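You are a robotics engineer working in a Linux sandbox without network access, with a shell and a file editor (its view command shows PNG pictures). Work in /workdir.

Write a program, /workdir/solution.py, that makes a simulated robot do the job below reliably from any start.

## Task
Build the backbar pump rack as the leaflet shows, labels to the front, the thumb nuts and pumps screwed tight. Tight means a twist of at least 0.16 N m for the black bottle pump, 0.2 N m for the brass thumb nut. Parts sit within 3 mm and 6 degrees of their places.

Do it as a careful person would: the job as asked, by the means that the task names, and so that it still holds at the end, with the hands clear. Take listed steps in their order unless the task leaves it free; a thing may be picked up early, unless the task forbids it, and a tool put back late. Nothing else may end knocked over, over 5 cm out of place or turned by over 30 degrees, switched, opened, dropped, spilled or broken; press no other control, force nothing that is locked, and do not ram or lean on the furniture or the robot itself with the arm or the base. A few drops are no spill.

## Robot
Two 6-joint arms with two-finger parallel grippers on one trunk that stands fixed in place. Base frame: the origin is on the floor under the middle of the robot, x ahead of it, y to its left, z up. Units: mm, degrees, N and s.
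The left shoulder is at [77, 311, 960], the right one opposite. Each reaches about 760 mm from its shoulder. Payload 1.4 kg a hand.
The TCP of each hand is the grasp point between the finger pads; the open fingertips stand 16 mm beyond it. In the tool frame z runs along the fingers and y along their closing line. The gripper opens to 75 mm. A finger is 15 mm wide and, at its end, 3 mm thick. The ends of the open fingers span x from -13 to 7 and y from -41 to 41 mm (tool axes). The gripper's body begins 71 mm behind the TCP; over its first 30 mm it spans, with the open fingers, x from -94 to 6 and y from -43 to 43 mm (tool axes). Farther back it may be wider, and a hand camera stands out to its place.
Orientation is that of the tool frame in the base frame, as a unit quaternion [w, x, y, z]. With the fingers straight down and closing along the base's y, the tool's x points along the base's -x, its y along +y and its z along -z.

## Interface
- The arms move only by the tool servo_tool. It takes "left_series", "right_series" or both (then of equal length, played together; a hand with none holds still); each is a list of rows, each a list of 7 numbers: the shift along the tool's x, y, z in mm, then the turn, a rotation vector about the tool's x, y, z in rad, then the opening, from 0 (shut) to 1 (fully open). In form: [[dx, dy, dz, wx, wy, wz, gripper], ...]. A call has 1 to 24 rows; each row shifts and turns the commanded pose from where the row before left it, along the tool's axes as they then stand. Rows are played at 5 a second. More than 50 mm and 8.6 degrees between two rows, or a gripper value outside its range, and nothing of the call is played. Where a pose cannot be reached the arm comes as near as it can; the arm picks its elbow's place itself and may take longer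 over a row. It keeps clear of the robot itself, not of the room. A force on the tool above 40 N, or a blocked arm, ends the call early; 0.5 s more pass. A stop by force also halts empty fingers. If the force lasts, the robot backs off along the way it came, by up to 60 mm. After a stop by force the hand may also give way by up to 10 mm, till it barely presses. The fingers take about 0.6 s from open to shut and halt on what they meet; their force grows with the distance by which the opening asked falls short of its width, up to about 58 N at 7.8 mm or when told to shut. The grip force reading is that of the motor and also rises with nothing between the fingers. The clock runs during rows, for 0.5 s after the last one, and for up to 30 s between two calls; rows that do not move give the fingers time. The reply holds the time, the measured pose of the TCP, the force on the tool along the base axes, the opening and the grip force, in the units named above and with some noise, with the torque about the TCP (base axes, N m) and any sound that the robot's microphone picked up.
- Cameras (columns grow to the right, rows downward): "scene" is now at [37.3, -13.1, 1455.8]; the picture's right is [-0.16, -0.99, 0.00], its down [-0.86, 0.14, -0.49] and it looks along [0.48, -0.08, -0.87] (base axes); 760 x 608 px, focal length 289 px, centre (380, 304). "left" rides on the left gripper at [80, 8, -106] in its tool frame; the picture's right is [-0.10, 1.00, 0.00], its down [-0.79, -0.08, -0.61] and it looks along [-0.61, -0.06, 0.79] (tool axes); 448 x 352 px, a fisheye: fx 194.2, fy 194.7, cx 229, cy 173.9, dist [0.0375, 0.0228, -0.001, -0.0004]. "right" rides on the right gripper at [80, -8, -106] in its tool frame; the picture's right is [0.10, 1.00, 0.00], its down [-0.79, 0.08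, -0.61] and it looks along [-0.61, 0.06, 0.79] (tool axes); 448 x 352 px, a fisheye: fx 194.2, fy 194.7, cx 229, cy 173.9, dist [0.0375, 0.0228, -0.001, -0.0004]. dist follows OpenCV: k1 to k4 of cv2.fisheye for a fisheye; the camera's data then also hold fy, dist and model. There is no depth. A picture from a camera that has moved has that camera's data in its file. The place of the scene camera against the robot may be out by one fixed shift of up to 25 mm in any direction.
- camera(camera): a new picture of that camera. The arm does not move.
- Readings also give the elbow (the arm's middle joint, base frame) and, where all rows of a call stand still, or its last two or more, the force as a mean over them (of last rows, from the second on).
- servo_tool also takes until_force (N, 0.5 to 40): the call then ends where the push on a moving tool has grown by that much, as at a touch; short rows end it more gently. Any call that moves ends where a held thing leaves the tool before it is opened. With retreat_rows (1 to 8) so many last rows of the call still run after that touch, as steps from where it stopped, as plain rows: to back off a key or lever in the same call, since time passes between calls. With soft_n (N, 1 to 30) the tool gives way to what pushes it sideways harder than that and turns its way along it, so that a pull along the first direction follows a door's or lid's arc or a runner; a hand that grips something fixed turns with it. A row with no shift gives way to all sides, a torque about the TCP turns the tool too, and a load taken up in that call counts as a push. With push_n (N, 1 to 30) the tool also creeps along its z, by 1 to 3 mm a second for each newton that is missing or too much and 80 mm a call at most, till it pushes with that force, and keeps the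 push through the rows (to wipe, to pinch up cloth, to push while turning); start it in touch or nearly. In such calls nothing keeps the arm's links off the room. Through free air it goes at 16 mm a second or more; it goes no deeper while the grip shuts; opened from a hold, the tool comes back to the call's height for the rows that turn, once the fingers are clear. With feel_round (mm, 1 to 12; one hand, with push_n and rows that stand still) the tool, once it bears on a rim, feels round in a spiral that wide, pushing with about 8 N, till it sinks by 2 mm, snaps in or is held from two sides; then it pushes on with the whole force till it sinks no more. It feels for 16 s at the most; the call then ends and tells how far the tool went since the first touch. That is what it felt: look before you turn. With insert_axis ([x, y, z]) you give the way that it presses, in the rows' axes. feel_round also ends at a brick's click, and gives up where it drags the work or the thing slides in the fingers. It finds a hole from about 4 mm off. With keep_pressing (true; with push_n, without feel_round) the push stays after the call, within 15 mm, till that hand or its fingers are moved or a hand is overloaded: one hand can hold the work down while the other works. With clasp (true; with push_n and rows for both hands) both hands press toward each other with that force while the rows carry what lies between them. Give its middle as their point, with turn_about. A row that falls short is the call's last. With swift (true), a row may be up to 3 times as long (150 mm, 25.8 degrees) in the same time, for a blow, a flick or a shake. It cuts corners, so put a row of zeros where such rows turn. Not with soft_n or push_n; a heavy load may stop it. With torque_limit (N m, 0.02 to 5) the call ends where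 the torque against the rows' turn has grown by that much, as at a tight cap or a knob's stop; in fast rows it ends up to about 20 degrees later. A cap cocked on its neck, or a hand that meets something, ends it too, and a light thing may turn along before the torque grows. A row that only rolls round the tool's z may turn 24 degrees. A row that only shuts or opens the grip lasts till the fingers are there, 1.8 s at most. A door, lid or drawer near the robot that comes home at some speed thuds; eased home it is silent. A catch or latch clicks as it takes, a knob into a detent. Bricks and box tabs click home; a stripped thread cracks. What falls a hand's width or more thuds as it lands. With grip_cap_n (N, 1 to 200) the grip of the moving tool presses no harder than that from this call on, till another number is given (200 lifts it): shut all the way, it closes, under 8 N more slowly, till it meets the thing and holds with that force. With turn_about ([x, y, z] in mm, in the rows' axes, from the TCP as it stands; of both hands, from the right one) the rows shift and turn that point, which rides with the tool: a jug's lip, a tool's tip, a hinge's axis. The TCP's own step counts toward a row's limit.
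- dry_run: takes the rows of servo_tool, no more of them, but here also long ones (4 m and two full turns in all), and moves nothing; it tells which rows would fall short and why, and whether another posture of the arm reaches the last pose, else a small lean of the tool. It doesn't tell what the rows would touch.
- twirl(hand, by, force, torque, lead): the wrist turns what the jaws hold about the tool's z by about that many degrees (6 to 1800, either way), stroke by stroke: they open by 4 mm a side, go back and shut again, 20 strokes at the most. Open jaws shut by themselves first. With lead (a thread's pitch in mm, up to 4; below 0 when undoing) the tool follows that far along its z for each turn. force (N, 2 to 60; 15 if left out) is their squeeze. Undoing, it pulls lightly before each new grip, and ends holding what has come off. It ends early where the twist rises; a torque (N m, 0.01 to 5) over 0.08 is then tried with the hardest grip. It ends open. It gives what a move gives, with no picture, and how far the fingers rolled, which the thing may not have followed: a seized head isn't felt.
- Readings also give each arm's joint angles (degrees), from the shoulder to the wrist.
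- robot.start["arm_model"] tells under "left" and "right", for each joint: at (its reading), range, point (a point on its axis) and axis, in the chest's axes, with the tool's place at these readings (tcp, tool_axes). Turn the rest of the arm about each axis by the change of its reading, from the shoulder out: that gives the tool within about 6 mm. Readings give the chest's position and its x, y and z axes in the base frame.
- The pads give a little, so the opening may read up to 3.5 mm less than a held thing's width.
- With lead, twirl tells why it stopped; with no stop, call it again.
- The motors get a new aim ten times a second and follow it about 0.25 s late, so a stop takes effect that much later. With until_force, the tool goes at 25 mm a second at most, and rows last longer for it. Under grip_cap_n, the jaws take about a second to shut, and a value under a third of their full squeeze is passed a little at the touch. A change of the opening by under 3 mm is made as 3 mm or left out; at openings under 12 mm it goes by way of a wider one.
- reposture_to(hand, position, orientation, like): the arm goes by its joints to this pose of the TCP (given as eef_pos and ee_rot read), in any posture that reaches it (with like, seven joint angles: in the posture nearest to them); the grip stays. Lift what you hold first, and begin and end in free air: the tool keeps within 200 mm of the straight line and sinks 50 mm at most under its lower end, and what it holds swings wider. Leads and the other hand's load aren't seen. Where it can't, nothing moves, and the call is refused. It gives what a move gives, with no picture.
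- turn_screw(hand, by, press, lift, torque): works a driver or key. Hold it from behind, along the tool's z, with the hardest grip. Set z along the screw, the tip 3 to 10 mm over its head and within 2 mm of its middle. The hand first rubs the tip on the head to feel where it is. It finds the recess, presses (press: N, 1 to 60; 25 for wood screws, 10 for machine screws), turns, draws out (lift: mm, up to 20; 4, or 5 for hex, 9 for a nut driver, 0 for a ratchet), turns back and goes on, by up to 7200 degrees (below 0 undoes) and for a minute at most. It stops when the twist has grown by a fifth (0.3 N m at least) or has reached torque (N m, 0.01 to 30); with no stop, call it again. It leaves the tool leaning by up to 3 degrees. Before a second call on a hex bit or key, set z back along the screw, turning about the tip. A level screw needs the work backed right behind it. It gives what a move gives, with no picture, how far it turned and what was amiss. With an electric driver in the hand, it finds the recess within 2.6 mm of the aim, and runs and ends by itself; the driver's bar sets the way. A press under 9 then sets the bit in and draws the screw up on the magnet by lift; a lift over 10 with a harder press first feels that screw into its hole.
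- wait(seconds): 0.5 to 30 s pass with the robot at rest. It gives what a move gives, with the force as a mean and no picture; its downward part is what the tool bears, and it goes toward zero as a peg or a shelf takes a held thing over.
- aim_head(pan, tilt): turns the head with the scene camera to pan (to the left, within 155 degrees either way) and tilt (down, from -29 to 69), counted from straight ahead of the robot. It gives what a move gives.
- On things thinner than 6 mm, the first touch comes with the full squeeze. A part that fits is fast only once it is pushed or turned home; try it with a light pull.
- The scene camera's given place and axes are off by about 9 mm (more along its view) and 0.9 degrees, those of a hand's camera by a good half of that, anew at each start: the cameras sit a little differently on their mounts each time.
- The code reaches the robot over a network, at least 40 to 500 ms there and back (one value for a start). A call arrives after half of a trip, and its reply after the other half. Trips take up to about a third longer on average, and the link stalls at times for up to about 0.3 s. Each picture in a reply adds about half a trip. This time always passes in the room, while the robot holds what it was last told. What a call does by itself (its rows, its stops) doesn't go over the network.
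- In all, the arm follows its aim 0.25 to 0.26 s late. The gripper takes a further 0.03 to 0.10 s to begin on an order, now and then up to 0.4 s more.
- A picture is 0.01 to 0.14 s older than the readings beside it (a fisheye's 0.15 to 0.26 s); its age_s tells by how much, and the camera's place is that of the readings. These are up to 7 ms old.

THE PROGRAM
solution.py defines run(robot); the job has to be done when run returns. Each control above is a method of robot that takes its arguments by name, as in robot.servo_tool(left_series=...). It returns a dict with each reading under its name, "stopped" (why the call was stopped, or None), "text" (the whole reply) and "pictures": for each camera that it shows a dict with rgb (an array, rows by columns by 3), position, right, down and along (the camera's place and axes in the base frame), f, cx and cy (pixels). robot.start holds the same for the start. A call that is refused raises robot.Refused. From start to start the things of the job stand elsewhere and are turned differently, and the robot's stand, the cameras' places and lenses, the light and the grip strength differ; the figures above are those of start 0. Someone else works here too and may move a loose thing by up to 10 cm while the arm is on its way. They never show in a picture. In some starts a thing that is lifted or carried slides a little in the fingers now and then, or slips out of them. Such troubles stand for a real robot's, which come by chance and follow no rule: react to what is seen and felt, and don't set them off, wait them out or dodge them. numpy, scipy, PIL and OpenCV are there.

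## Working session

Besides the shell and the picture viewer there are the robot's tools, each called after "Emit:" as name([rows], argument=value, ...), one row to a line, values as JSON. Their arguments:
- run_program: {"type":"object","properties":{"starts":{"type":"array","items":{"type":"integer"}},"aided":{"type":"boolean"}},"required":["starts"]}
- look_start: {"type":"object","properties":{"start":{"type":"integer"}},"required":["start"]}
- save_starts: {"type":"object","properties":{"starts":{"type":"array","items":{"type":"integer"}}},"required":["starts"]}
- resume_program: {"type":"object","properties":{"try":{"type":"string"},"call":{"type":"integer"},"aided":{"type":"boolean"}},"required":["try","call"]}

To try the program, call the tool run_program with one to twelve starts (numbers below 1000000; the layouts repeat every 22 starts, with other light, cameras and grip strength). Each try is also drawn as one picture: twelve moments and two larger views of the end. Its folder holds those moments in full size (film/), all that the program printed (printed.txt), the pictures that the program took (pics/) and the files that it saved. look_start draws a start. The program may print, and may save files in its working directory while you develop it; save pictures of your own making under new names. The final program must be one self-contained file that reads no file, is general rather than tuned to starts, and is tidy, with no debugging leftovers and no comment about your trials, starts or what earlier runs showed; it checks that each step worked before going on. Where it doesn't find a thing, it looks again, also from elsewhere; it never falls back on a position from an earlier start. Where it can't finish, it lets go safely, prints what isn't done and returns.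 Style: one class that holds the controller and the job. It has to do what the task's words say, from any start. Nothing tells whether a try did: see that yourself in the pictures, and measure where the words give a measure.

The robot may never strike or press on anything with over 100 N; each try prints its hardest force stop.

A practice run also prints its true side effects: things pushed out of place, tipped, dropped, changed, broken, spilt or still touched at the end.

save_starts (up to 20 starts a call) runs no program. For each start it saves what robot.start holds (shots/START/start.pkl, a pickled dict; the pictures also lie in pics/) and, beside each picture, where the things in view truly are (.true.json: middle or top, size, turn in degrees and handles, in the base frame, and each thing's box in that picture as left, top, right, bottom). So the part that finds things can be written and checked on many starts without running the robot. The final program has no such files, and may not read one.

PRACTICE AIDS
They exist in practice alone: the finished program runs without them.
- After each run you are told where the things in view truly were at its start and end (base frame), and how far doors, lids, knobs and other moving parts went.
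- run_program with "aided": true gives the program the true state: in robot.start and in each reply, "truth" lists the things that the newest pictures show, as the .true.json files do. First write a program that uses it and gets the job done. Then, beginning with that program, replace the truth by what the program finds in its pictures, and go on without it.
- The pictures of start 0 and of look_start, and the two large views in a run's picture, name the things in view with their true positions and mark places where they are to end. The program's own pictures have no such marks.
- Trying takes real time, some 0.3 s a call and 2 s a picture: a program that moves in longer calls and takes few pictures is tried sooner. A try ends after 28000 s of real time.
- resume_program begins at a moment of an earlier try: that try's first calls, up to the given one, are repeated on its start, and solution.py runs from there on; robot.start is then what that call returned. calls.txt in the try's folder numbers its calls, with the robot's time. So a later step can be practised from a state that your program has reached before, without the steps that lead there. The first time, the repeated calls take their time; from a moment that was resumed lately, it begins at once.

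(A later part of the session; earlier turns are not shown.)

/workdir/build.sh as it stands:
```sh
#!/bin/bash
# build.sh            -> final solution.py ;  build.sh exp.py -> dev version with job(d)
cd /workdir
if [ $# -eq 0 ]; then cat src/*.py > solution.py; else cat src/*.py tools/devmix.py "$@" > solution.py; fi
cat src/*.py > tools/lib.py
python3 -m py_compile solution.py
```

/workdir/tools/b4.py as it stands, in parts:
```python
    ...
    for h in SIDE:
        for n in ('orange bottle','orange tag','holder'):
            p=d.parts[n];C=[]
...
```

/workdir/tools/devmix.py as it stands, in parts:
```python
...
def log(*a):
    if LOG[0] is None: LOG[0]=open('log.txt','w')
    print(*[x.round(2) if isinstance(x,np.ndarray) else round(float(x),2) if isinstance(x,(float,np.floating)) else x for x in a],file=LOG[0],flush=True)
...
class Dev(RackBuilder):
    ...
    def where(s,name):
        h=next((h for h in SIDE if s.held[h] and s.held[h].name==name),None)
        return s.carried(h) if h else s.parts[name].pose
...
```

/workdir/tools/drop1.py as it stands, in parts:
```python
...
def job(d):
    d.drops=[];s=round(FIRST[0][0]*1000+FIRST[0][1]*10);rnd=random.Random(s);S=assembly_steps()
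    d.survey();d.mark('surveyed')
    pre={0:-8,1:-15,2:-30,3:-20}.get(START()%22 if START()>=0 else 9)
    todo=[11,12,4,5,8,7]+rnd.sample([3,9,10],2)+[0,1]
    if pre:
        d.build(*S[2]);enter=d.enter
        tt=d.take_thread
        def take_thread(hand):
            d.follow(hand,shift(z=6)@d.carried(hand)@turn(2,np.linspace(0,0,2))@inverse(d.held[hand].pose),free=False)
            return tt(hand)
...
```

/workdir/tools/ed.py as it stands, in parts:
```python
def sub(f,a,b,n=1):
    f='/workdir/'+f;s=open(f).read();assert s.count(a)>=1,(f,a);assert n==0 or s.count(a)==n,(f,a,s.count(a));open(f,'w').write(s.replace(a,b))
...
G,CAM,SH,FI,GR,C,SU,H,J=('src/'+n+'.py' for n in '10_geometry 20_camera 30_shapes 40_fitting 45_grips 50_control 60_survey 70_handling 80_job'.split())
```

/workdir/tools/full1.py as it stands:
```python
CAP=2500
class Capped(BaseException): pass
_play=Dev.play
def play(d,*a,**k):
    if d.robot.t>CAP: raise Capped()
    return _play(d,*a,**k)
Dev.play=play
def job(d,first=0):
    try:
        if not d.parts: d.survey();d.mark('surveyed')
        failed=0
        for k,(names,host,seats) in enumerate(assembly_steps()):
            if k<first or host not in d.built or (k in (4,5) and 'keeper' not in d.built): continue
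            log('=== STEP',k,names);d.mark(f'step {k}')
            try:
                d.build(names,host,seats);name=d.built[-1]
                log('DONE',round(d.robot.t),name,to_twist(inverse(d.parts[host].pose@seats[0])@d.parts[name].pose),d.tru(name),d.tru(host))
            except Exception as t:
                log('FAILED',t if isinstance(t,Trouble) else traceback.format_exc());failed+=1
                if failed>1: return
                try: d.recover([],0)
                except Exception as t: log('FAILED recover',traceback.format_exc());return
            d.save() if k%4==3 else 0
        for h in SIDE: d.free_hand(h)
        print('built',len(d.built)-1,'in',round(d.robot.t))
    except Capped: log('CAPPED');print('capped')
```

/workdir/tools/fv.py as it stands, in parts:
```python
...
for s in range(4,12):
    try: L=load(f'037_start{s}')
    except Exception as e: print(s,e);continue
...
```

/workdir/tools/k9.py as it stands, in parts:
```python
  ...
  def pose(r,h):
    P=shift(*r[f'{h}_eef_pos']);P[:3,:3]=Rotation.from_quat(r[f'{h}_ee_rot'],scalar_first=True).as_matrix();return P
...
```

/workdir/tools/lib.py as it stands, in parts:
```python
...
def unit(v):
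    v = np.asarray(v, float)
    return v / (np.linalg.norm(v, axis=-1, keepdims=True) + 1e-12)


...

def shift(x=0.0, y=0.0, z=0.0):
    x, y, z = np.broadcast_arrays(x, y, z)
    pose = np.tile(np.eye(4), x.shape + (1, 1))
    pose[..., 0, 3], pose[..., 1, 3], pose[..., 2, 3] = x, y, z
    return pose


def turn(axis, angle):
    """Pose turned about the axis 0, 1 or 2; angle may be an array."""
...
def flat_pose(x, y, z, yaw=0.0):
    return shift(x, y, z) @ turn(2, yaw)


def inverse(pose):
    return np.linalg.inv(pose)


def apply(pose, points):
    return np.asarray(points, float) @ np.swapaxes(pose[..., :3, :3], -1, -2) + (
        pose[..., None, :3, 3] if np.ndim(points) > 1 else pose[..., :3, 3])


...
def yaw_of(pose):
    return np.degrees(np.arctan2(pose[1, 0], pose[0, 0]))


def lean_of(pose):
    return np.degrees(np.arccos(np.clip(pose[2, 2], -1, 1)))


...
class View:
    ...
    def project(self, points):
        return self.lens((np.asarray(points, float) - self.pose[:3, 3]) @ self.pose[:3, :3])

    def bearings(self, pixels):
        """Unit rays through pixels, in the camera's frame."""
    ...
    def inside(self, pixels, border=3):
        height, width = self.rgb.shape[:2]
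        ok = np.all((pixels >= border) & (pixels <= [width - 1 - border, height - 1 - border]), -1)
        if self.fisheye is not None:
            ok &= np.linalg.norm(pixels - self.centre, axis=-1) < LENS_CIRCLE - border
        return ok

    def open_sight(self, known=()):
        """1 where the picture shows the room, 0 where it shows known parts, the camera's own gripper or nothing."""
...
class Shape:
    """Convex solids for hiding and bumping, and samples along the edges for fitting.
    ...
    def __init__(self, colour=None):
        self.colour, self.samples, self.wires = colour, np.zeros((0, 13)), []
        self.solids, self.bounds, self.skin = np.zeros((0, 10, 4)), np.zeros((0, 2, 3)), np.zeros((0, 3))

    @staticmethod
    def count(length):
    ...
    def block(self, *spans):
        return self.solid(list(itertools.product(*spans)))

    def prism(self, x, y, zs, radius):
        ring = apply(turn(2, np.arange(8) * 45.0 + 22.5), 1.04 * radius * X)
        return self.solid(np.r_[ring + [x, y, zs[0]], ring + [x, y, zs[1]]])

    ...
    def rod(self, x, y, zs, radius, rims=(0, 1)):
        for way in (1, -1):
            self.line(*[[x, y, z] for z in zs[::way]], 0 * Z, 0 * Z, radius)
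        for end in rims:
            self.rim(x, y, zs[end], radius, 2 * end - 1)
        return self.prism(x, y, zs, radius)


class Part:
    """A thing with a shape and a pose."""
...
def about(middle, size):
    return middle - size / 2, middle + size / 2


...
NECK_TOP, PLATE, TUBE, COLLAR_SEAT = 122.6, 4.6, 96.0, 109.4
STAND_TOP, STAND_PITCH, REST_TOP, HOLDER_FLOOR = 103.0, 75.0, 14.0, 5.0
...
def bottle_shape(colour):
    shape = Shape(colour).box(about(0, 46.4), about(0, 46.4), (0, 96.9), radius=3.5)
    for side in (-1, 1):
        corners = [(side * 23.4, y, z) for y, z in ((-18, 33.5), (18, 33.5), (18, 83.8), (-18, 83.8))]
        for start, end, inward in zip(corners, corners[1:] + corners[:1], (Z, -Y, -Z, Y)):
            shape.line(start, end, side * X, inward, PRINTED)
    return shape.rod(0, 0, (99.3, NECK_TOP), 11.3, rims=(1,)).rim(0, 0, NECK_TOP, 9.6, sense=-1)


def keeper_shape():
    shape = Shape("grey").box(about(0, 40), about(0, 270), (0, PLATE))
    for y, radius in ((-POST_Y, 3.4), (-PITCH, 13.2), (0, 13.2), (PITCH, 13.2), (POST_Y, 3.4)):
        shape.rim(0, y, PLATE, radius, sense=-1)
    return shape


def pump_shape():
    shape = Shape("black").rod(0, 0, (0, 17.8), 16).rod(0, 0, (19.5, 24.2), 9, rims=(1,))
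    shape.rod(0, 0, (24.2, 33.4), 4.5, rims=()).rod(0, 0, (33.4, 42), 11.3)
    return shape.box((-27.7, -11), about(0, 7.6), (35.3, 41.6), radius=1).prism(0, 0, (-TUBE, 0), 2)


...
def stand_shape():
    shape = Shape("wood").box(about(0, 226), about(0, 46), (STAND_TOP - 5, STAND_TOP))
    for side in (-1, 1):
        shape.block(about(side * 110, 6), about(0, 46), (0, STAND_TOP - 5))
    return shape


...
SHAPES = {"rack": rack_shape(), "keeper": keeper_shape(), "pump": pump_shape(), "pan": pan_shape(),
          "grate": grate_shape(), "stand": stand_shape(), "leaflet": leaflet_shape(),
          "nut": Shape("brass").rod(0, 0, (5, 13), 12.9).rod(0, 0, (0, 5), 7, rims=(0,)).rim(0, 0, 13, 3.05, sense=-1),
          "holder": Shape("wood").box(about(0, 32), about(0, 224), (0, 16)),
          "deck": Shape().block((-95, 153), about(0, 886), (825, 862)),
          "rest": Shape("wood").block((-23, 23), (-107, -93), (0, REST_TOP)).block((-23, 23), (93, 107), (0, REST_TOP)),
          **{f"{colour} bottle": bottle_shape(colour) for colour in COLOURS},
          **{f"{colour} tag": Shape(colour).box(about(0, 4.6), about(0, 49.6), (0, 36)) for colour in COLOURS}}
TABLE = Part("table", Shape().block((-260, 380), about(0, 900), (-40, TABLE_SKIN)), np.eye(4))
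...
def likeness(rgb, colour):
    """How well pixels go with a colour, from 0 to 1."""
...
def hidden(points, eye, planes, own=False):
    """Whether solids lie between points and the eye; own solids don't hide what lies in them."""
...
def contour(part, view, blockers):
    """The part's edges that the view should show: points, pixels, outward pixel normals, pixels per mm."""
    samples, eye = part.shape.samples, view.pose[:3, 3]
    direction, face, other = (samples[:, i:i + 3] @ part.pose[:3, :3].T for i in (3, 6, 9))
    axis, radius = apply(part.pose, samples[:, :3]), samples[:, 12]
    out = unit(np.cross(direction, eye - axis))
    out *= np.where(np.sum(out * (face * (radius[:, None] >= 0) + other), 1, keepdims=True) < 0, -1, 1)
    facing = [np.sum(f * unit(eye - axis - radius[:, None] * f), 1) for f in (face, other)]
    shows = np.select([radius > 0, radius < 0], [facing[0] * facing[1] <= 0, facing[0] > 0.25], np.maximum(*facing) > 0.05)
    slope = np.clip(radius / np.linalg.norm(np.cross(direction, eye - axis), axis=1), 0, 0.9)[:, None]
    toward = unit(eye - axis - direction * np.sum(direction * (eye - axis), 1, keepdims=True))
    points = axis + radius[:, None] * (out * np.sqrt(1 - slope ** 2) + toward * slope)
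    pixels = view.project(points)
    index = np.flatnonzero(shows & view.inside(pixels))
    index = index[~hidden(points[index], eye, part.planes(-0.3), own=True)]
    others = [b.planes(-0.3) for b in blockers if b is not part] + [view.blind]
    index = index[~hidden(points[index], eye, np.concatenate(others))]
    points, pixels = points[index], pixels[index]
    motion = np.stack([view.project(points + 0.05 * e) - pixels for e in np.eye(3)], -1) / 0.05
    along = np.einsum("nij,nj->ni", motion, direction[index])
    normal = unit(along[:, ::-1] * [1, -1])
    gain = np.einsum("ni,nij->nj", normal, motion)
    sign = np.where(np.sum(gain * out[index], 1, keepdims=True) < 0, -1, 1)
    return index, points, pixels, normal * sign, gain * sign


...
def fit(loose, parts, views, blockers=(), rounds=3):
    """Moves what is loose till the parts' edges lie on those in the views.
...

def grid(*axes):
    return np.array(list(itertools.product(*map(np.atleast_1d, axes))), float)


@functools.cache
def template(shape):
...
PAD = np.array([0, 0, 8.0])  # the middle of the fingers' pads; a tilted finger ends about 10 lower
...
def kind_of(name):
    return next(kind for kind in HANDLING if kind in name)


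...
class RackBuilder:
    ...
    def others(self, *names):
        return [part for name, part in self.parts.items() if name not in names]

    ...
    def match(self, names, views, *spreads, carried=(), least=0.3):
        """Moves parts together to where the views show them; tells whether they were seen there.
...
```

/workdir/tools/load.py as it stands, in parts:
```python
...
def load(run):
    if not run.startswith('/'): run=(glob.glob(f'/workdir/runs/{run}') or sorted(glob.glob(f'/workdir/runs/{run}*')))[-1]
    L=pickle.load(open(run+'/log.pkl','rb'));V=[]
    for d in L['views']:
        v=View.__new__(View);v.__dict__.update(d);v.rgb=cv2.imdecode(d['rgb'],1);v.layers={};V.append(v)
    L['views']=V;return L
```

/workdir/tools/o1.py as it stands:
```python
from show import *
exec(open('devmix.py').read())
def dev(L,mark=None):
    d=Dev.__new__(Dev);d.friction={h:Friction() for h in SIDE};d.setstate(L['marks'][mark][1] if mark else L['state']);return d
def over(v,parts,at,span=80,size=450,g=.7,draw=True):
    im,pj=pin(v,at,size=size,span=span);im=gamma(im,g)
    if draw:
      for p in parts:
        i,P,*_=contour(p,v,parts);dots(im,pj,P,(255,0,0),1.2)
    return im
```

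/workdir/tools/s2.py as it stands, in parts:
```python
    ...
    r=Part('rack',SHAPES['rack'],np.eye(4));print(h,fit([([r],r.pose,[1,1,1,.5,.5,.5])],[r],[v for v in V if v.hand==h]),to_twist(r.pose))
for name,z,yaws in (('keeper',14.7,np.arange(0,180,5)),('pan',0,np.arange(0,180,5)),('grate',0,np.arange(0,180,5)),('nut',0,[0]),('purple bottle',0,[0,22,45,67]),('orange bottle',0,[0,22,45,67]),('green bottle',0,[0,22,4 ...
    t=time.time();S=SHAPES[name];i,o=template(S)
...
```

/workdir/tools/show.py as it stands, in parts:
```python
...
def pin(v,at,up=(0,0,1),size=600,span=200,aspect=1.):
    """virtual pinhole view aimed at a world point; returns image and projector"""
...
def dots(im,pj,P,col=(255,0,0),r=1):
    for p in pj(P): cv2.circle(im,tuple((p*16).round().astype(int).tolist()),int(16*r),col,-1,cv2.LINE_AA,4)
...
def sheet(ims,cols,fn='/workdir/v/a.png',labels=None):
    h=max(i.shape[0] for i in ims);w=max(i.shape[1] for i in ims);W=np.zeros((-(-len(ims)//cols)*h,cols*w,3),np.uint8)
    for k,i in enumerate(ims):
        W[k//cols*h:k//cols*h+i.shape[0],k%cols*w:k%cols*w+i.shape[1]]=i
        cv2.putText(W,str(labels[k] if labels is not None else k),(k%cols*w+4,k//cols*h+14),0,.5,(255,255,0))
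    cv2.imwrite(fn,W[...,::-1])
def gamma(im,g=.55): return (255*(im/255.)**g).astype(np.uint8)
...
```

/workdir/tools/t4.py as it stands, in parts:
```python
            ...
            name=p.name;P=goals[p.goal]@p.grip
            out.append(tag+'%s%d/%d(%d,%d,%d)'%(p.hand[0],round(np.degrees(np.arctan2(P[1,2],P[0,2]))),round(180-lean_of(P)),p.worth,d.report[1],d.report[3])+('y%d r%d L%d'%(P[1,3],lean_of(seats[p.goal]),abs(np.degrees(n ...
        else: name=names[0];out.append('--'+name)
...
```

View /workdir/v/n.png

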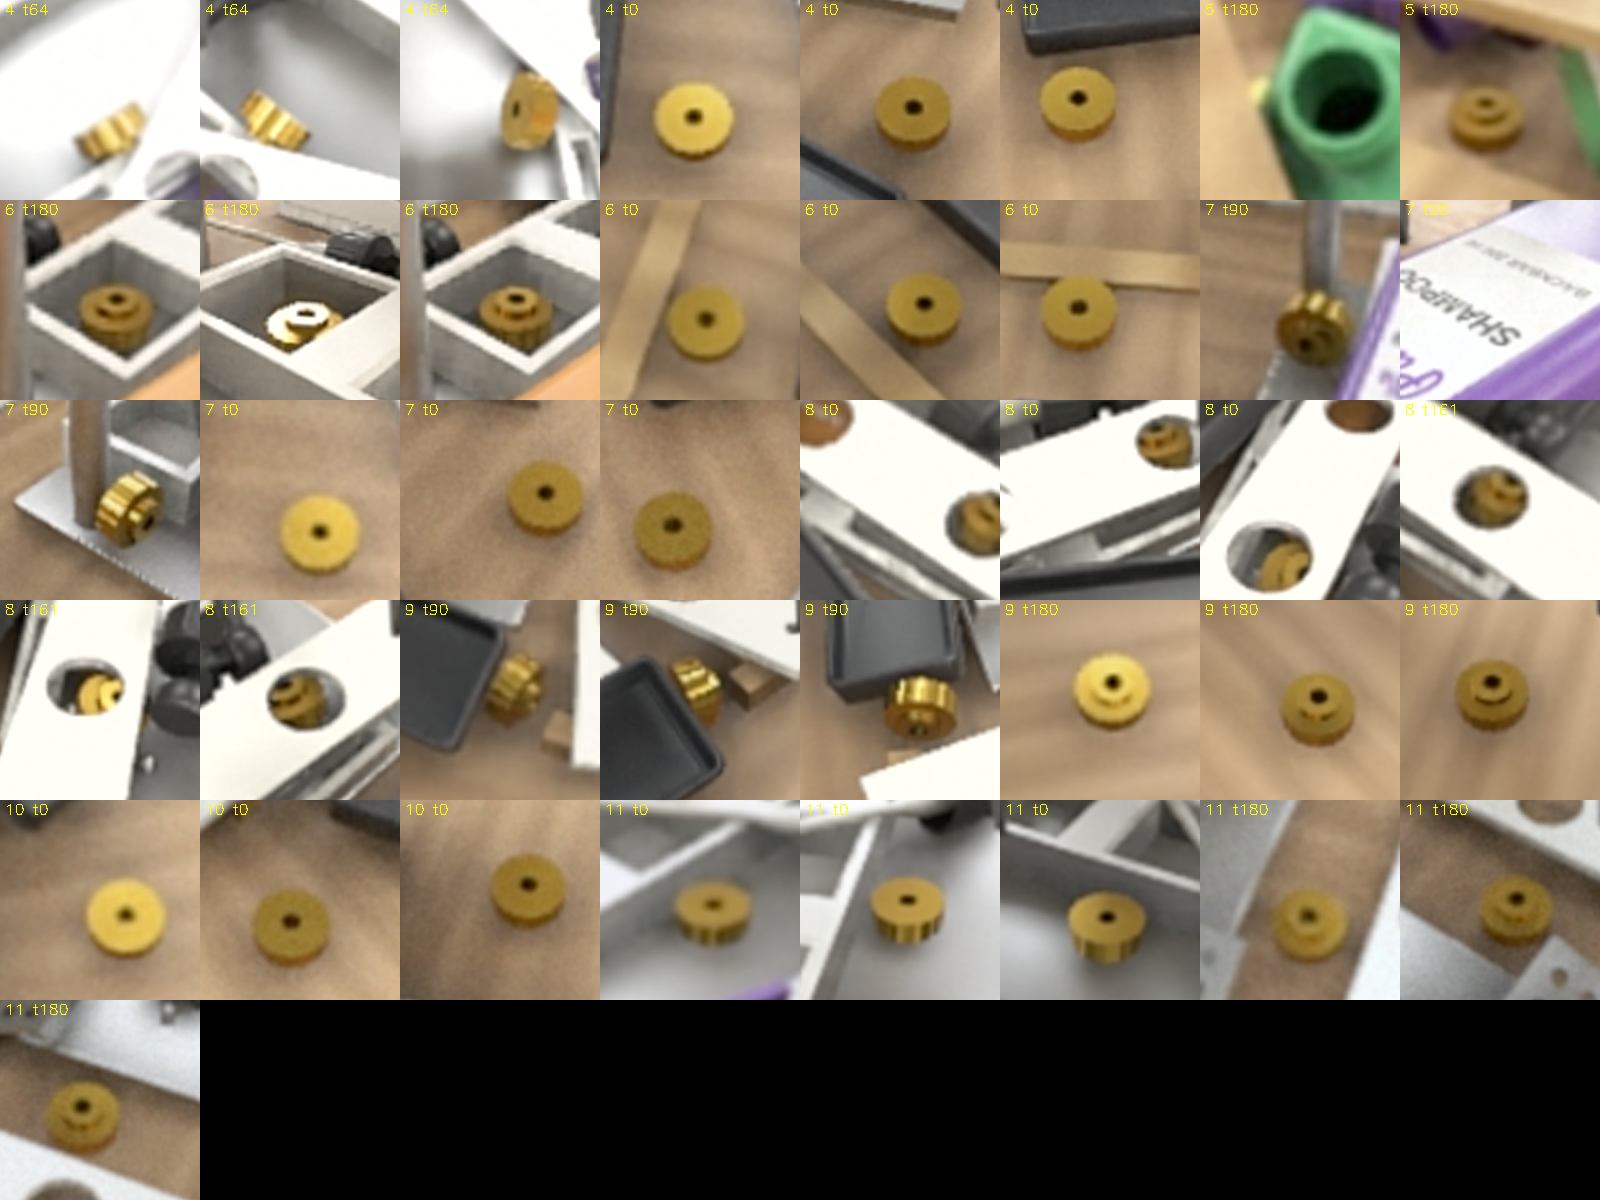

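View /workdir/v/p.png

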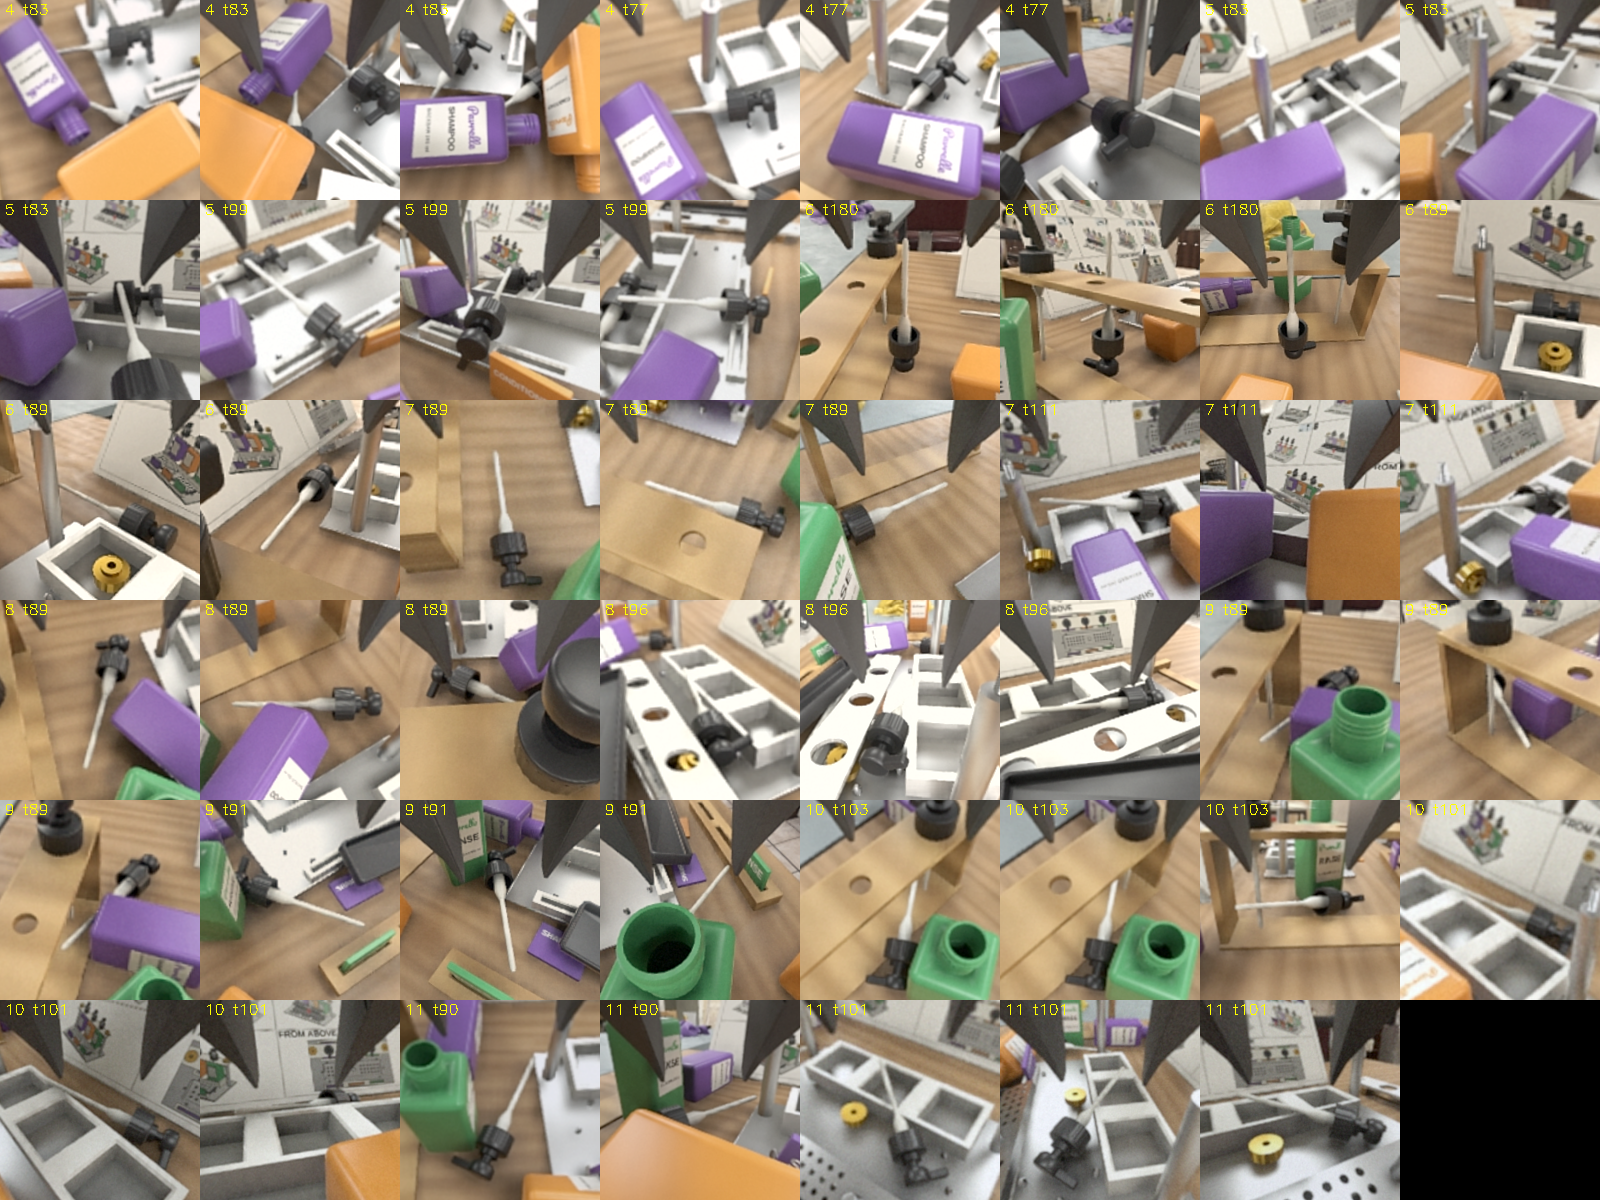

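```bash
cd /workdir/tools; cat ed.py; cat > m9.py <<'E'
from o1 import *
L=load('037_start7');d=dev(L,'surveyed');M=L['marks'];print({k:M[k][0] for k in M})
V=L['views'];A=[v for v in V if v.call<=M['surveyed'][0]]
ims=[]
# tag text from the take views
t=d.parts['purple tag'];W=[v for v in V if M['surveyed'][0]<v.call<M['surveyed'][0]+12]
def flat(v,F,a,b,s=6):
    P=np.zeros((len(a),len(b),3));P[...,2]=a[:,None];P[...,1]=b[None];P=apply(F,P.reshape(-1,3)).reshape(P.shape);uv=v.project(P).astype(np.float32)
    im=cv2.remap(v.rgb,uv[...,0],uv[...,1],cv2.INTER_CUBIC)
    for i,z in enumerate(a):
        if abs(z/10-round(z/10))<1e-6: im[i,::5]=(255,0,0);cv2.putText(im,str(round(z)),(0,i+3),0,.35,(255,255,0))
    for i,z in enumerate(b):
        if abs(z/10-round(z/10))<1e-6: im[::5,i]=(255,0,0)
    return im
for n in ('purple tag','orange tag','green tag'):
    F=d.parts[n].pose@shift(-2.3);v=max([v for v in V if v.call<M['surveyed'][0]+12 and v.inside(v.project(F[:3,3]))],key=lambda v:-unit(v.pose[:3,3]-F[:3,3])@F[:3,0]/np.linalg.norm(v.pose[:3,3]-F[:3,3]))
    ims.append(flat(v,F,np.arange(45,-5,-.125),np.arange(30,-30,-.125)))
# the tube, in hand
import re
calls=[int(l.split()[0]) for l in open('/workdir/runs/037_start7/log.txt') if 'in hand pump' in l]
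for c in calls[:2]:
    v=[v for v in V if v.call==c][0];T=v.pose@inverse(v.mount);ax=apply(T,PAD);F=flat_pose(ax[0],ax[1],ax[2]-13.2,yaw_of(T@turn(2,90))+90)
    ims.append(flat(v,F,np.arange(20,-110,-.25),np.arange(30,-30,-.25)))
S=d.parts['stand'].pose;F=S@turn(2,90)@shift(-23);F=F if apply(F,np.zeros(3))[1]<S[1,3] else S@turn(2,-90)@shift(-23)
v=max([v for v in V if v.inside(v.project(F[:3,3]))],key=lambda v:-unit(v.pose[:3,3]-F[:3,3])@F[:3,0]/np.linalg.norm(v.pose[:3,3]-F[:3,3]))
ims.append(flat(v,F,np.arange(130,-20,-.5),np.arange(130,-130,-.5)))
sheet(ims,3)
E
rm -f ../v/a.png; python3 m9.py
```

```text
def sub(f,a,b,n=1):
    f='/workdir/'+f;s=open(f).read();assert s.count(a)>=1,(f,a);assert n==0 or s.count(a)==n,(f,a,s.count(a));open(f,'w').write(s.replace(a,b))
def cut(f,a,b,new):
    f='/workdir/'+f;s=open(f).read();i=s.index(a);j=s.index(b,i) if b else len(s);open(f,'w').write(s[:i]+new+s[j:])
G,CAM,SH,FI,GR,C,SU,H,J=('src/'+n+'.py' for n in '10_geometry 20_camera 30_shapes 40_fitting 45_grips 50_control 60_survey 70_handling 80_job'.split())
{'surveyed': 43, 'dropped': 203, 'toured': 241, 'seen purple tag': 247, 'seen orange tag': 253, 'seen nut 1': 259, 'seen nut 2': 266, 'seen pump 3': 273, 'seen pump 1': 279, 'seen keeper': 285, 'seen grate': 293, 'seen purple bottle': 301, 'seen orange bottle': 307}
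```

View /workdir/v/a.png

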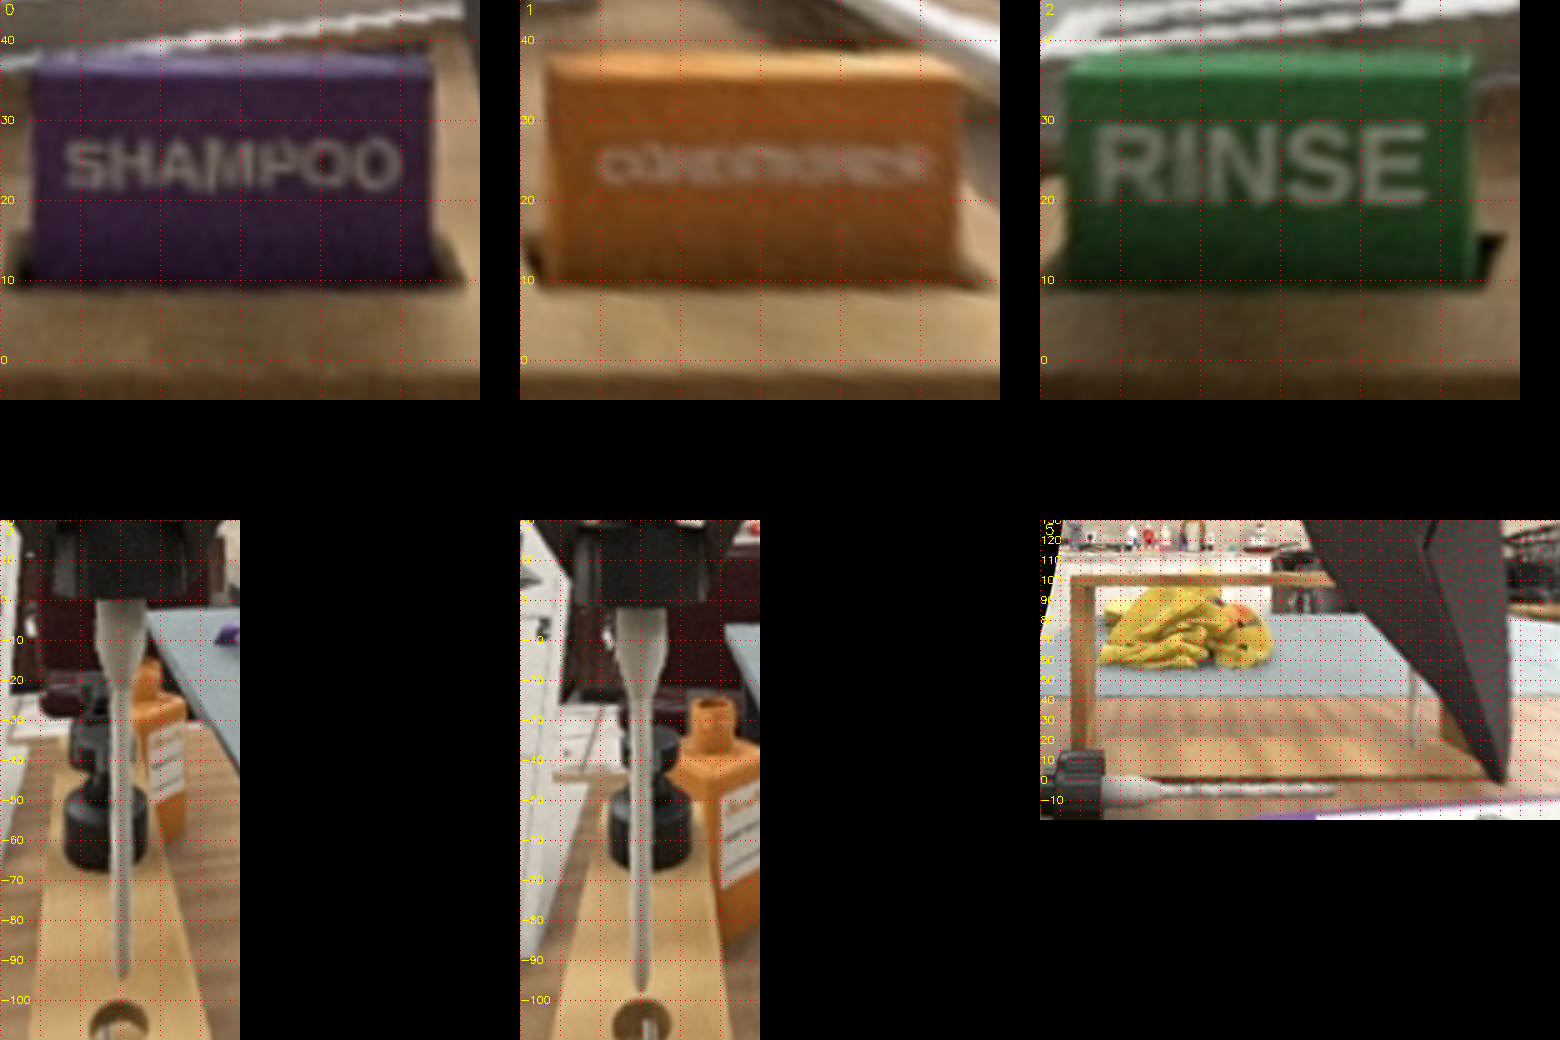

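```bash
cd /workdir; mkdir -p old/pre_recovery; cp src/*.py old/pre_recovery/
cd tools; cat > g1.py <<'E'
from ed import *
sub(SH,'''        self.colour, self.samples, self.wires = colour, np.zeros((0, 13)), []
''','''        self.colour, self.samples, self.wires = colour, np.zeros((0, 13)), []
        self.trim = None  # a piece of another colour
        self.printed = None  # points on what is printed on its front, and plain points beside them
''')
sub(SH,'''    return shape.rod(0, 0, (99.3, NECK_TOP)''','''    shape.printed = grid(-23.2, (-15, -5, 5, 15), (38, 44, 79)), grid(-23.2, (-15, -5, 5, 15), (14, 20, 26))
    return shape.rod(0, 0, (99.3, NECK_TOP)''')
sub(SH,'''def keeper_shape():''','''def tag_shape(colour):
    shape = Shape(colour).box(about(0, 4.6), about(0, 49.6), (0, 36))
    shape.printed = [grid(-2.3, np.arange(-18, 19, 1.5), heights) for heights in ((23, 24.5, 26), (16.3, 32.5, 33))]
    return shape


def keeper_shape():''')
sub(SH,'''    return shape.box((-27.7, -11), about(0, 7.6), (35.3, 41.6), radius=1).prism(0, 0, (-TUBE, 0), 2)''',
'''    shape.trim = Shape("white").rod(0, 0, (-TUBE, -24), 2.3, rims=()).rod(0, 0, (-10, 0), 6.1, rims=())
    return shape.box((-27.7, -11), about(0, 7.6), (35.3, 41.6), radius=1).prism(0, 0, (-TUBE, 0), 2)''')
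sub(SH,'''        shape.block(about(side * 110, 6), about(0, 46), (0, STAND_TOP - 5))
    return shape''','''        shape.block(about(side * 109, 8), about(0, 46), (0, STAND_TOP - 5))
    return shape.block(about(0, 226), about(0, 46), (0, 6))''')
sub(SH,'''Shape(colour).box(about(0, 4.6), about(0, 49.6), (0, 36)) for colour''','''tag_shape(colour) for colour''')
sub(FI,'''def grid(*axes):
    return np.array(list(itertools.product(*map(np.atleast_1d, axes))), float)


''','')
sub(G,'''def shift(x=0.0''','''def grid(*axes):
    return np.array(list(itertools.product(*map(np.atleast_1d, axes))), float)


def shift(x=0.0''')
E
python3 g1.py; cd ..; cat > src/42_fallen.py <<'E'

# ------------------------------------------------------------------ finding parts that lie anyhow

class Field:
    """Values in the cells of a box."""

    def __init__(self, low, high, cell, value=0.0):
        self.low, self.cell = np.asarray(low, float), cell
        self.points = np.stack(np.meshgrid(*map(np.arange, low, high, [cell] * 3), indexing="ij"), -1).astype(np.float32)
        self.values = np.full(self.points.shape[:3], value, np.float32)

    def index(self, points):
        return np.rint((points - self.low) / self.cell).astype(int).clip(0, np.subtract(self.values.shape, 1))

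    def at(self, points):
        return self.values[tuple(np.moveaxis(self.index(points), -1, 0))]


def room_field(parts, low, high, enough=12.0):
    """How far each cell of a box is from the parts."""
    field = Field(low, high, 4, enough)
    for part in parts:
        for wire, planes in zip(part.shape.wires, part.planes()):
            corners = apply(part.pose, wire)
            box = tuple(map(slice, field.index(corners.min(0) - enough), field.index(corners.max(0) + enough) + 1))
            field.values[box] = np.minimum(field.values[box], (field.points[box] @ planes[:, :3].T - planes[:, 3]).max(-1))
    return field


def depth_map(view, planes):
    """How far each pixel's ray goes before it meets a solid."""
    height, width = view.rgb.shape[:2]
    pixels = np.stack(np.meshgrid(np.arange(2, width, 4), np.arange(2, height, 4)), -1)
    rays, depth = view.bearings(pixels) @ view.pose[:3, :3].T, np.full(pixels.shape[:2], 2000.0)
    for solid in planes:
        rate = rays @ solid[:, :3].T + 1e-9
        meet = (solid[:, 3] - solid[:, :3] @ view.pose[:3, 3]) / rate
        enter, leave = np.where(rate < 0, meet, 0).max(-1), np.where(rate > 0, meet, 2000).min(-1)
        depth = np.where(enter < leave, np.minimum(depth, enter), depth)
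    return cv2.resize(depth.astype(np.float32), (width, height), interpolation=cv2.INTER_NEAREST)


def colour_field(views, colour, known, low, high, cell):
    """How well each cell of a box goes with a colour, in those views in which known parts don't hide or mimic it."""
    field, planes = Field(low, high, cell), np.concatenate([part.planes() for part in known])
    alike = [part for part in known if part.shape.colour == colour or {colour, part.shape.colour} == {"grey", "white"}]
    points, total, weights = field.points.reshape(len(field.points), -1, 3), 0.01, 0.1
    for view in views:
        pixels, distance = view.project(points).astype(np.float32), np.linalg.norm(points - view.pose[:3, 3], axis=-1)
        sight = cv2.remap(view.open_sight(alike) * depth_map(view, planes), pixels, None, cv2.INTER_NEAREST)
        weight = (distance < sight) * (points[..., 2] > 0) * 1e5 / distance ** 2
        total, weights = total + weight * cv2.remap(likeness(view.rgb, colour), pixels, None, cv2.INTER_LINEAR), weights + weight
    field.values[:] = (total / weights).reshape(field.values.shape)
    return field


@functools.cache
def shell(shape):
    """Points within a shape, but not in its trim, and points in a layer round it."""
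    own = shape.bounds[:, 1, 2] > (1 if shape.trim else -np.inf)
    solids, low, high = shape.solids[own], shape.bounds[own, 0].min(0), shape.bounds[own, 1].max(0)
    points = np.random.default_rng(0).uniform(low - 10, high + 10, (8000, 3))
    outside = (points @ solids[..., :3].transpose(0, 2, 1) - solids[:, None, :, 3]).max(2).min(0)
    beyond = np.any((points < low) | (points > high), 1) | (shape is not SHAPES["pan"])
    return points[outside < 0][:100], points[beyond & (outside > 3) & (outside < 10)][:140]


def contrast(shape, fields, poses):
    """How much more of its colours there is within a shape than round it, at each pose."""
    def layer(shape):
        inner, outer = (fields[shape.colour].at(apply(poses, points)).mean(-1) for points in shell(shape))
        return inner - outer
    return layer(shape) + (0.6 * layer(shape.trim) if shape.trim else 0)


def random_turns(random, count, spread):
    turns = np.tile(np.eye(4), (count, 1, 1))
    turns[:, :3, :3] = Rotation.from_rotvec(random.normal(size=(count, 3)) * spread, degrees=True).as_matrix()
    return turns


def likely_poses(shape, fields, rests, each):
    """So many poses for each way of resting, or of leaning near it, at which a shape stands out by its colours."""
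    random, field, inner = np.random.default_rng(0), fields[shape.colour], shell(shape)[0]
    odds = (field.values - ndimage.uniform_filter(field.values, int(80 / field.cell))).clip(0).ravel().astype(float) ** 4 + 1e-12
    size, found = np.ptp(shape.skin, axis=0).max(), []
    for rest in rests:
        poses = turn(2, random.uniform(0, 360, 8000)) @ random_turns(random, 8000, 12) @ rest
        anchors = field.points.reshape(-1, 3)[random.choice(len(odds), 8000, p=odds / odds.sum())]
        poses[:, :3, 3] += anchors - np.einsum("nij,nj->ni", poses[:, :3], np.c_[random.choice(inner, 8000), np.ones(8000)])
        for pose in poses[np.argsort(-contrast(shape, fields, poses))[:each]]:
            for scale in np.geomspace(1, 0.15, 10):
                middle = shift(*apply(pose, inner.mean(0)))
                moves = shift(*random.normal(size=(3, 200)) * 5 * scale) @ random_turns(random, 200, (5 + 400 / size) * scale)
                trials = np.r_[[pose], middle @ moves @ inverse(middle) @ pose]
                scores = contrast(shape, fields, trials)
                pose = trials[scores.argmax()]
            found.append((scores.max(), pose))
    return sorted(found, key=lambda pair: -pair[0])


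def print_shown(part, views, blockers):
    """By how much the print on a part's front is paler than its ground; None where no view shows it."""
    printed, plain = (apply(part.pose, points) for points in part.shape.printed)
    planes, paleness = np.concatenate([p.planes() for p in blockers]), []
    for view in views:
        if unit(view.pose[:3, 3] - printed.mean(0)) @ part.pose[:3, 0] < -0.3:
            covers = np.r_[planes, view.blind]
            shown = [view.project(p[~hidden(p, view.pose[:3, 3], covers, own=True) & view.inside(view.project(p))]) for p in (printed, plain)]
            if min(map(len, shown)) > len(printed) / 2:
                levels = [np.log(view.rgb[tuple(np.rint(pixels).astype(int).T[::-1])].min(1) + 10.0).mean() for pixels in shown]
                paleness.append((levels[0] - levels[1], np.linalg.norm(view.pose[:3, 3] - printed.mean(0)) ** -3))
    return np.average([p for p, _ in paleness], weights=[w for _, w in paleness]) if paleness else None
E
./build.sh tools/full1.py && echo ok
```

```text
ok
```

```bash
cd /workdir; cat > src/75_recovery.py <<'E'

    # -------------------------------------------------------------- finding a part again

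    def search_box(self, name, views, low, high, cell):
        """Scores and poses at which a part may lie within a box, by its colours alone."""
        shape, known = SHAPES[name.rstrip(" 123")], [part for part in self.others(name) if part.shape.colour]
        fields = {s.colour: colour_field(views, s.colour, known, low, high, cell) for s in (shape, shape.trim) if s}
        return shape, fields

    def sightings(self, name, views):
        """A few poses, far apart, at which the views suggest a part."""
        shape, fields = self.search_box(name, views, (*self.area[0] - 50, -4), (*self.area[1] + 50, 165), 4)
        found, field = [], fields[shape.colour]
        for _ in range(3):
            score, pose = likely_poses(shape, fields, SIX_WAYS, 2)[0]
            found.append((score, pose))
            near = room_field([Part(name, shape, pose)], field.low, field.points[-1, -1, -1] + 1, 20)
            field.values[near.values < 20] = 0.1
        return found

    def identify(self, name, views):
        """Finds how a part lies near where it is thought to be; gives how well the views bear that out."""
        part, blockers = self.parts[name], self.blockers(name)
        middle, skin = shell(part.shape)[0].mean(0), part.shape.skin
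        spot, size = apply(part.pose, middle), np.linalg.norm(skin - middle, axis=1).max()
        planes = np.concatenate([p.planes() for p in blockers])
        views = sorted((v for v in views if v.inside(v.project(spot))), key=lambda v: np.linalg.norm(v.pose[:3, 3] - spot) * (
            1 + 2 * hidden(apply(part.pose, shell(part.shape)[0]), v.pose[:3, 3], np.r_[planes, v.blind], own=True).mean()))[:8]
        shape, fields = self.search_box(name, views, np.maximum(spot - size - 20, (-1e3, -1e3, -2)), spot + size + 20, 2 + (size > 60))
        trials = []
        for score, pose in likely_poses(shape, fields, SIX_WAYS, 3)[:12]:
            pieces = [Part(name, s, pose) for s in (shape, shape.trim) if s]
            for spread in (2.5, 1):
                swing = spread * 57 / np.hypot(*np.ptp(skin, axis=0)[[[1, 0, 0], [2, 2, 1]]]) * 2.5
                frame = pieces[0].pose @ shift(*middle)
                share, count, _ = fit([(pieces, frame, np.r_[[spread] * 3, swing])], pieces, views[:5], blockers, 2)
            score = contrast(shape, fields, pieces[0].pose[None])[0]
            share = share @ count / max(count.sum(), 10)
            trials.append((share * np.sqrt(max(score, 0)), share, score, count.sum(), pieces[0].pose))
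        self.trials = trials
        best = max(trials, key=lambda trial: trial[0])
        part.pose = best[-1]
        return best[:-1]
E
cat >> src/42_fallen.py <<'E'


SIX_WAYS = np.r_[turn(1, np.array([0, 90, 180, 270])), turn(0, np.array([90, 270]))]
E
./build.sh tools/full1.py; cd tools; cat > h1.py <<'E'
"""h1.py STARTS [kinds]: offline test of the finder on run 037"""
from o1 import *
import time
kinds=sys.argv[2].split(',') if len(sys.argv)>2 else ['']
ims=[];lab=[]
ORDER=['bottle','pan','keeper','grate','pump','tag','nut']
for s in sys.argv[1].split(','):
    L=load(f'037_start{s}');M=L['marks'];d=dev(L,'toured');d0=dev(L,'surveyed');d.say=lambda *w:None
    P=np.concatenate([apply(p.pose,p.shape.skin) for n,p in d0.parts.items() if n not in('leaflet','deck')]);d.area=np.array([P.min(0)[:2],P.max(0)[:2]])
    tour=[v for v in L['views'] if M['dropped'][0]<v.call<=M['toured'][0]];close=[v for v in L['views'] if v.call>M['toured'][0]]
    d.match(['rack'],tour,(3,3,1,.1,.1,1));d.match(['holder'],tour,(5,5,.5,0,0,4))
    names=sorted([k[5:] for k in M if k.startswith('seen')],key=lambda n:ORDER.index(kind_of(n)))
    T={n:M['seen '+n][2]['truth'] for n in names}
    try: known=pickle.load(open(f'../v/h1_{s}.pkl','rb'))
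    except Exception: known={}
    for n in names: d.parts.pop(n,None)
    print('==',s,d.area.ravel())
    for n in names:
        if n in known and not any(k in n for k in kinds): d.parts[n]=Part(n,SHAPES[n.rstrip(' 123')],known[n])
    for n in names:
        if not any(k in n for k in kinds): continue
        t0=time.time();shape=SHAPES[n.rstrip(' 123')];S=d.sightings(n,tour);mid=d.MID[kind_of(n)]
        like=[t for m,t in T.items() if m.rstrip(' 123')==n.rstrip(' 123')]
        def near(p): return min(((np.linalg.norm(apply(d.base['left'],t['centre'])-[0,0,4]-apply(p,mid)),t['tilt']) for t in like))
        k=next((i for i,(sc,p) in enumerate(S) if near(p)[0]<35),0)
        d.parts[n]=Part(n,shape,S[k][1]);t1=time.time();r=d.identify(n,tour+close);p=d.parts[n].pose;known[n]=p
        print(f'{n:14s}',' '.join(f'{sc:.2f}/{near(q)[0]:.0f}' for sc,q in S),'->',np.array(r),'err %.0f tilt %d est %.0f'%(*near(p),lean_of(p)),'z %.1f'%apply(p,shape.skin)[:,2].min(),'%.0f+%.0fs'%(t1-t0,time.time()-t1),flush=True)
        at=apply(p,mid);V=sorted([v for v in close if v.inside(v.project(at))],key=lambda v:np.linalg.norm(v.pose[:3,3]-at))[:2]
        for v in V:
            im,pj=pin(v,at,size=200,span=1.4*np.ptp(shape.skin,axis=0).max()+25);im=gamma(im,.8)
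            for sh in (shape,shape.trim):
                if sh: dots(im,pj,contour(Part(n,sh,p),v,d.blockers(n))[1],(255,0,0),1.1)
            ims.append(im);lab.append(f'{s} {n}')
    pickle.dump(known,open(f'../v/h1_{s}.pkl','wb'))
sheet(ims,8,labels=lab,fn=f'/workdir/v/h{sys.argv[1][0]}.png')
E
export OMP_NUM_THREADS=1 OPENBLAS_NUM_THREADS=1; (timeout 550 python3 h1.py 4 > ../v/h4.txt 2>&1 &) ; timeout 550 python3 h1.py 7; sleep 5; cat ../v/h4.txt
```

```text
== 7 [-197.25 -422.38  198.03  349.15]
purple bottle  0.48/15 0.27/73 0.19/429 -> [ 0.12  0.19  0.41 63.88] err 20 tilt 97 est 84 z 6.7 4+1s
orange bottle  0.35/27 0.22/54 0.21/332 -> [ 0.11  0.18  0.39 51.55] err 40 tilt 85 est 153 z -15.6 4+1s
keeper         0.47/212 0.47/211 0.40/278 -> [  0.14   0.21   0.41 127.25] err 152 tilt 8 est 173 z 79.4 4+2s
grate          0.58/104 0.62/14 0.47/274 -> [  0.56   0.74   0.56 320.13] err 16 tilt 0 est 1 z -1.6 5+2s
pump 3         0.90/9 0.58/86 0.50/105 -> [  0.66   0.67   0.99 334.97] err 11 tilt 89 est 89 z -11.5 9+3s
pump 1         0.59/21 0.51/103 0.49/33 -> [  0.31   0.39   0.64 117.43] err 70 tilt 111 est 120 z 21.1 9+4s
purple tag     0.56/124 0.36/120 0.31/138 -> [ 0.22  0.29  0.58 72.29] err 112 tilt 90 est 24 z 10.9 5+2s
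orange tag     0.47/67 0.46/117 0.37/370 -> [ 0.14  0.2   0.44 42.61] err 68 tilt 89 est 102 z 1.4 6+2s
nut 1          0.68/17 0.65/13 0.32/347 -> [  0.65   0.74   0.75 184.28] err 16 tilt 0 est 2 z -1.1 5+2s
nut 2          0.65/12 0.32/347 0.35/342 -> [  0.47   0.55   0.73 155.59] err 11 tilt 90 est 89 z 5.6 5+2s
== 4 [-187.27 -415.57  116.57  404.18]
purple bottle  0.51/18 0.24/72 0.17/209 -> [  0.23   0.37   0.39 211.86] err 15 tilt 90 est 89 z 0.8 3+1s
orange bottle  0.38/22 0.18/96 0.17/228 -> [ 0.08  0.13  0.38 28.53] err 15 tilt 107 est 98 z -6.9 3+1s
keeper         0.51/224 0.47/51 0.48/450 -> [ 0.17  0.25  0.46 52.26] err 270 tilt 8 est 91 z 152.1 4+2s
grate          0.63/14 0.56/283 0.60/106 -> [  0.57   0.78   0.54 332.59] err 8 tilt 0 est 1 z -1.5 4+2s
pump 3         0.59/4 0.41/96 0.36/50 -> [  0.28   0.38   0.52 246.75] err 12 tilt 77 est 78 z 0.2 9+3s
pump 1         0.41/96 0.38/74 0.36/350 -> [ 0.12  0.16  0.55 22.79] err 170 tilt 83 est 17 z 57.1 9+4s
purple tag     0.54/160 0.40/26 0.29/284 -> [ 0.19  0.36  0.28 65.69] err 12 tilt 90 est 92 z -0.5 5+2s
orange tag     0.48/12 0.34/264 0.33/386 -> [  0.36   0.55   0.43 123.48] err 11 tilt 0 est 178 z -3.0 5+2s
nut 1          0.70/9 0.42/349 0.45/360 -> [  0.59   0.67   0.78 176.84] err 6 tilt 0 est 1 z -0.3 5+2s
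nut 2          0.42/349 0.43/358 0.48/363 -> [ 0.17  0.33  0.27 22.22] err 351 tilt 64 est 33 z 142.8 5+2s
```

```bash
cd /workdir; python3 -c "
import cv2,numpy as np
cv2.imwrite('v/a.png',np.vstack([cv2.imread('v/h4.png'),cv2.imread('v/h7.png')]))"
```

```text
(no output)
```

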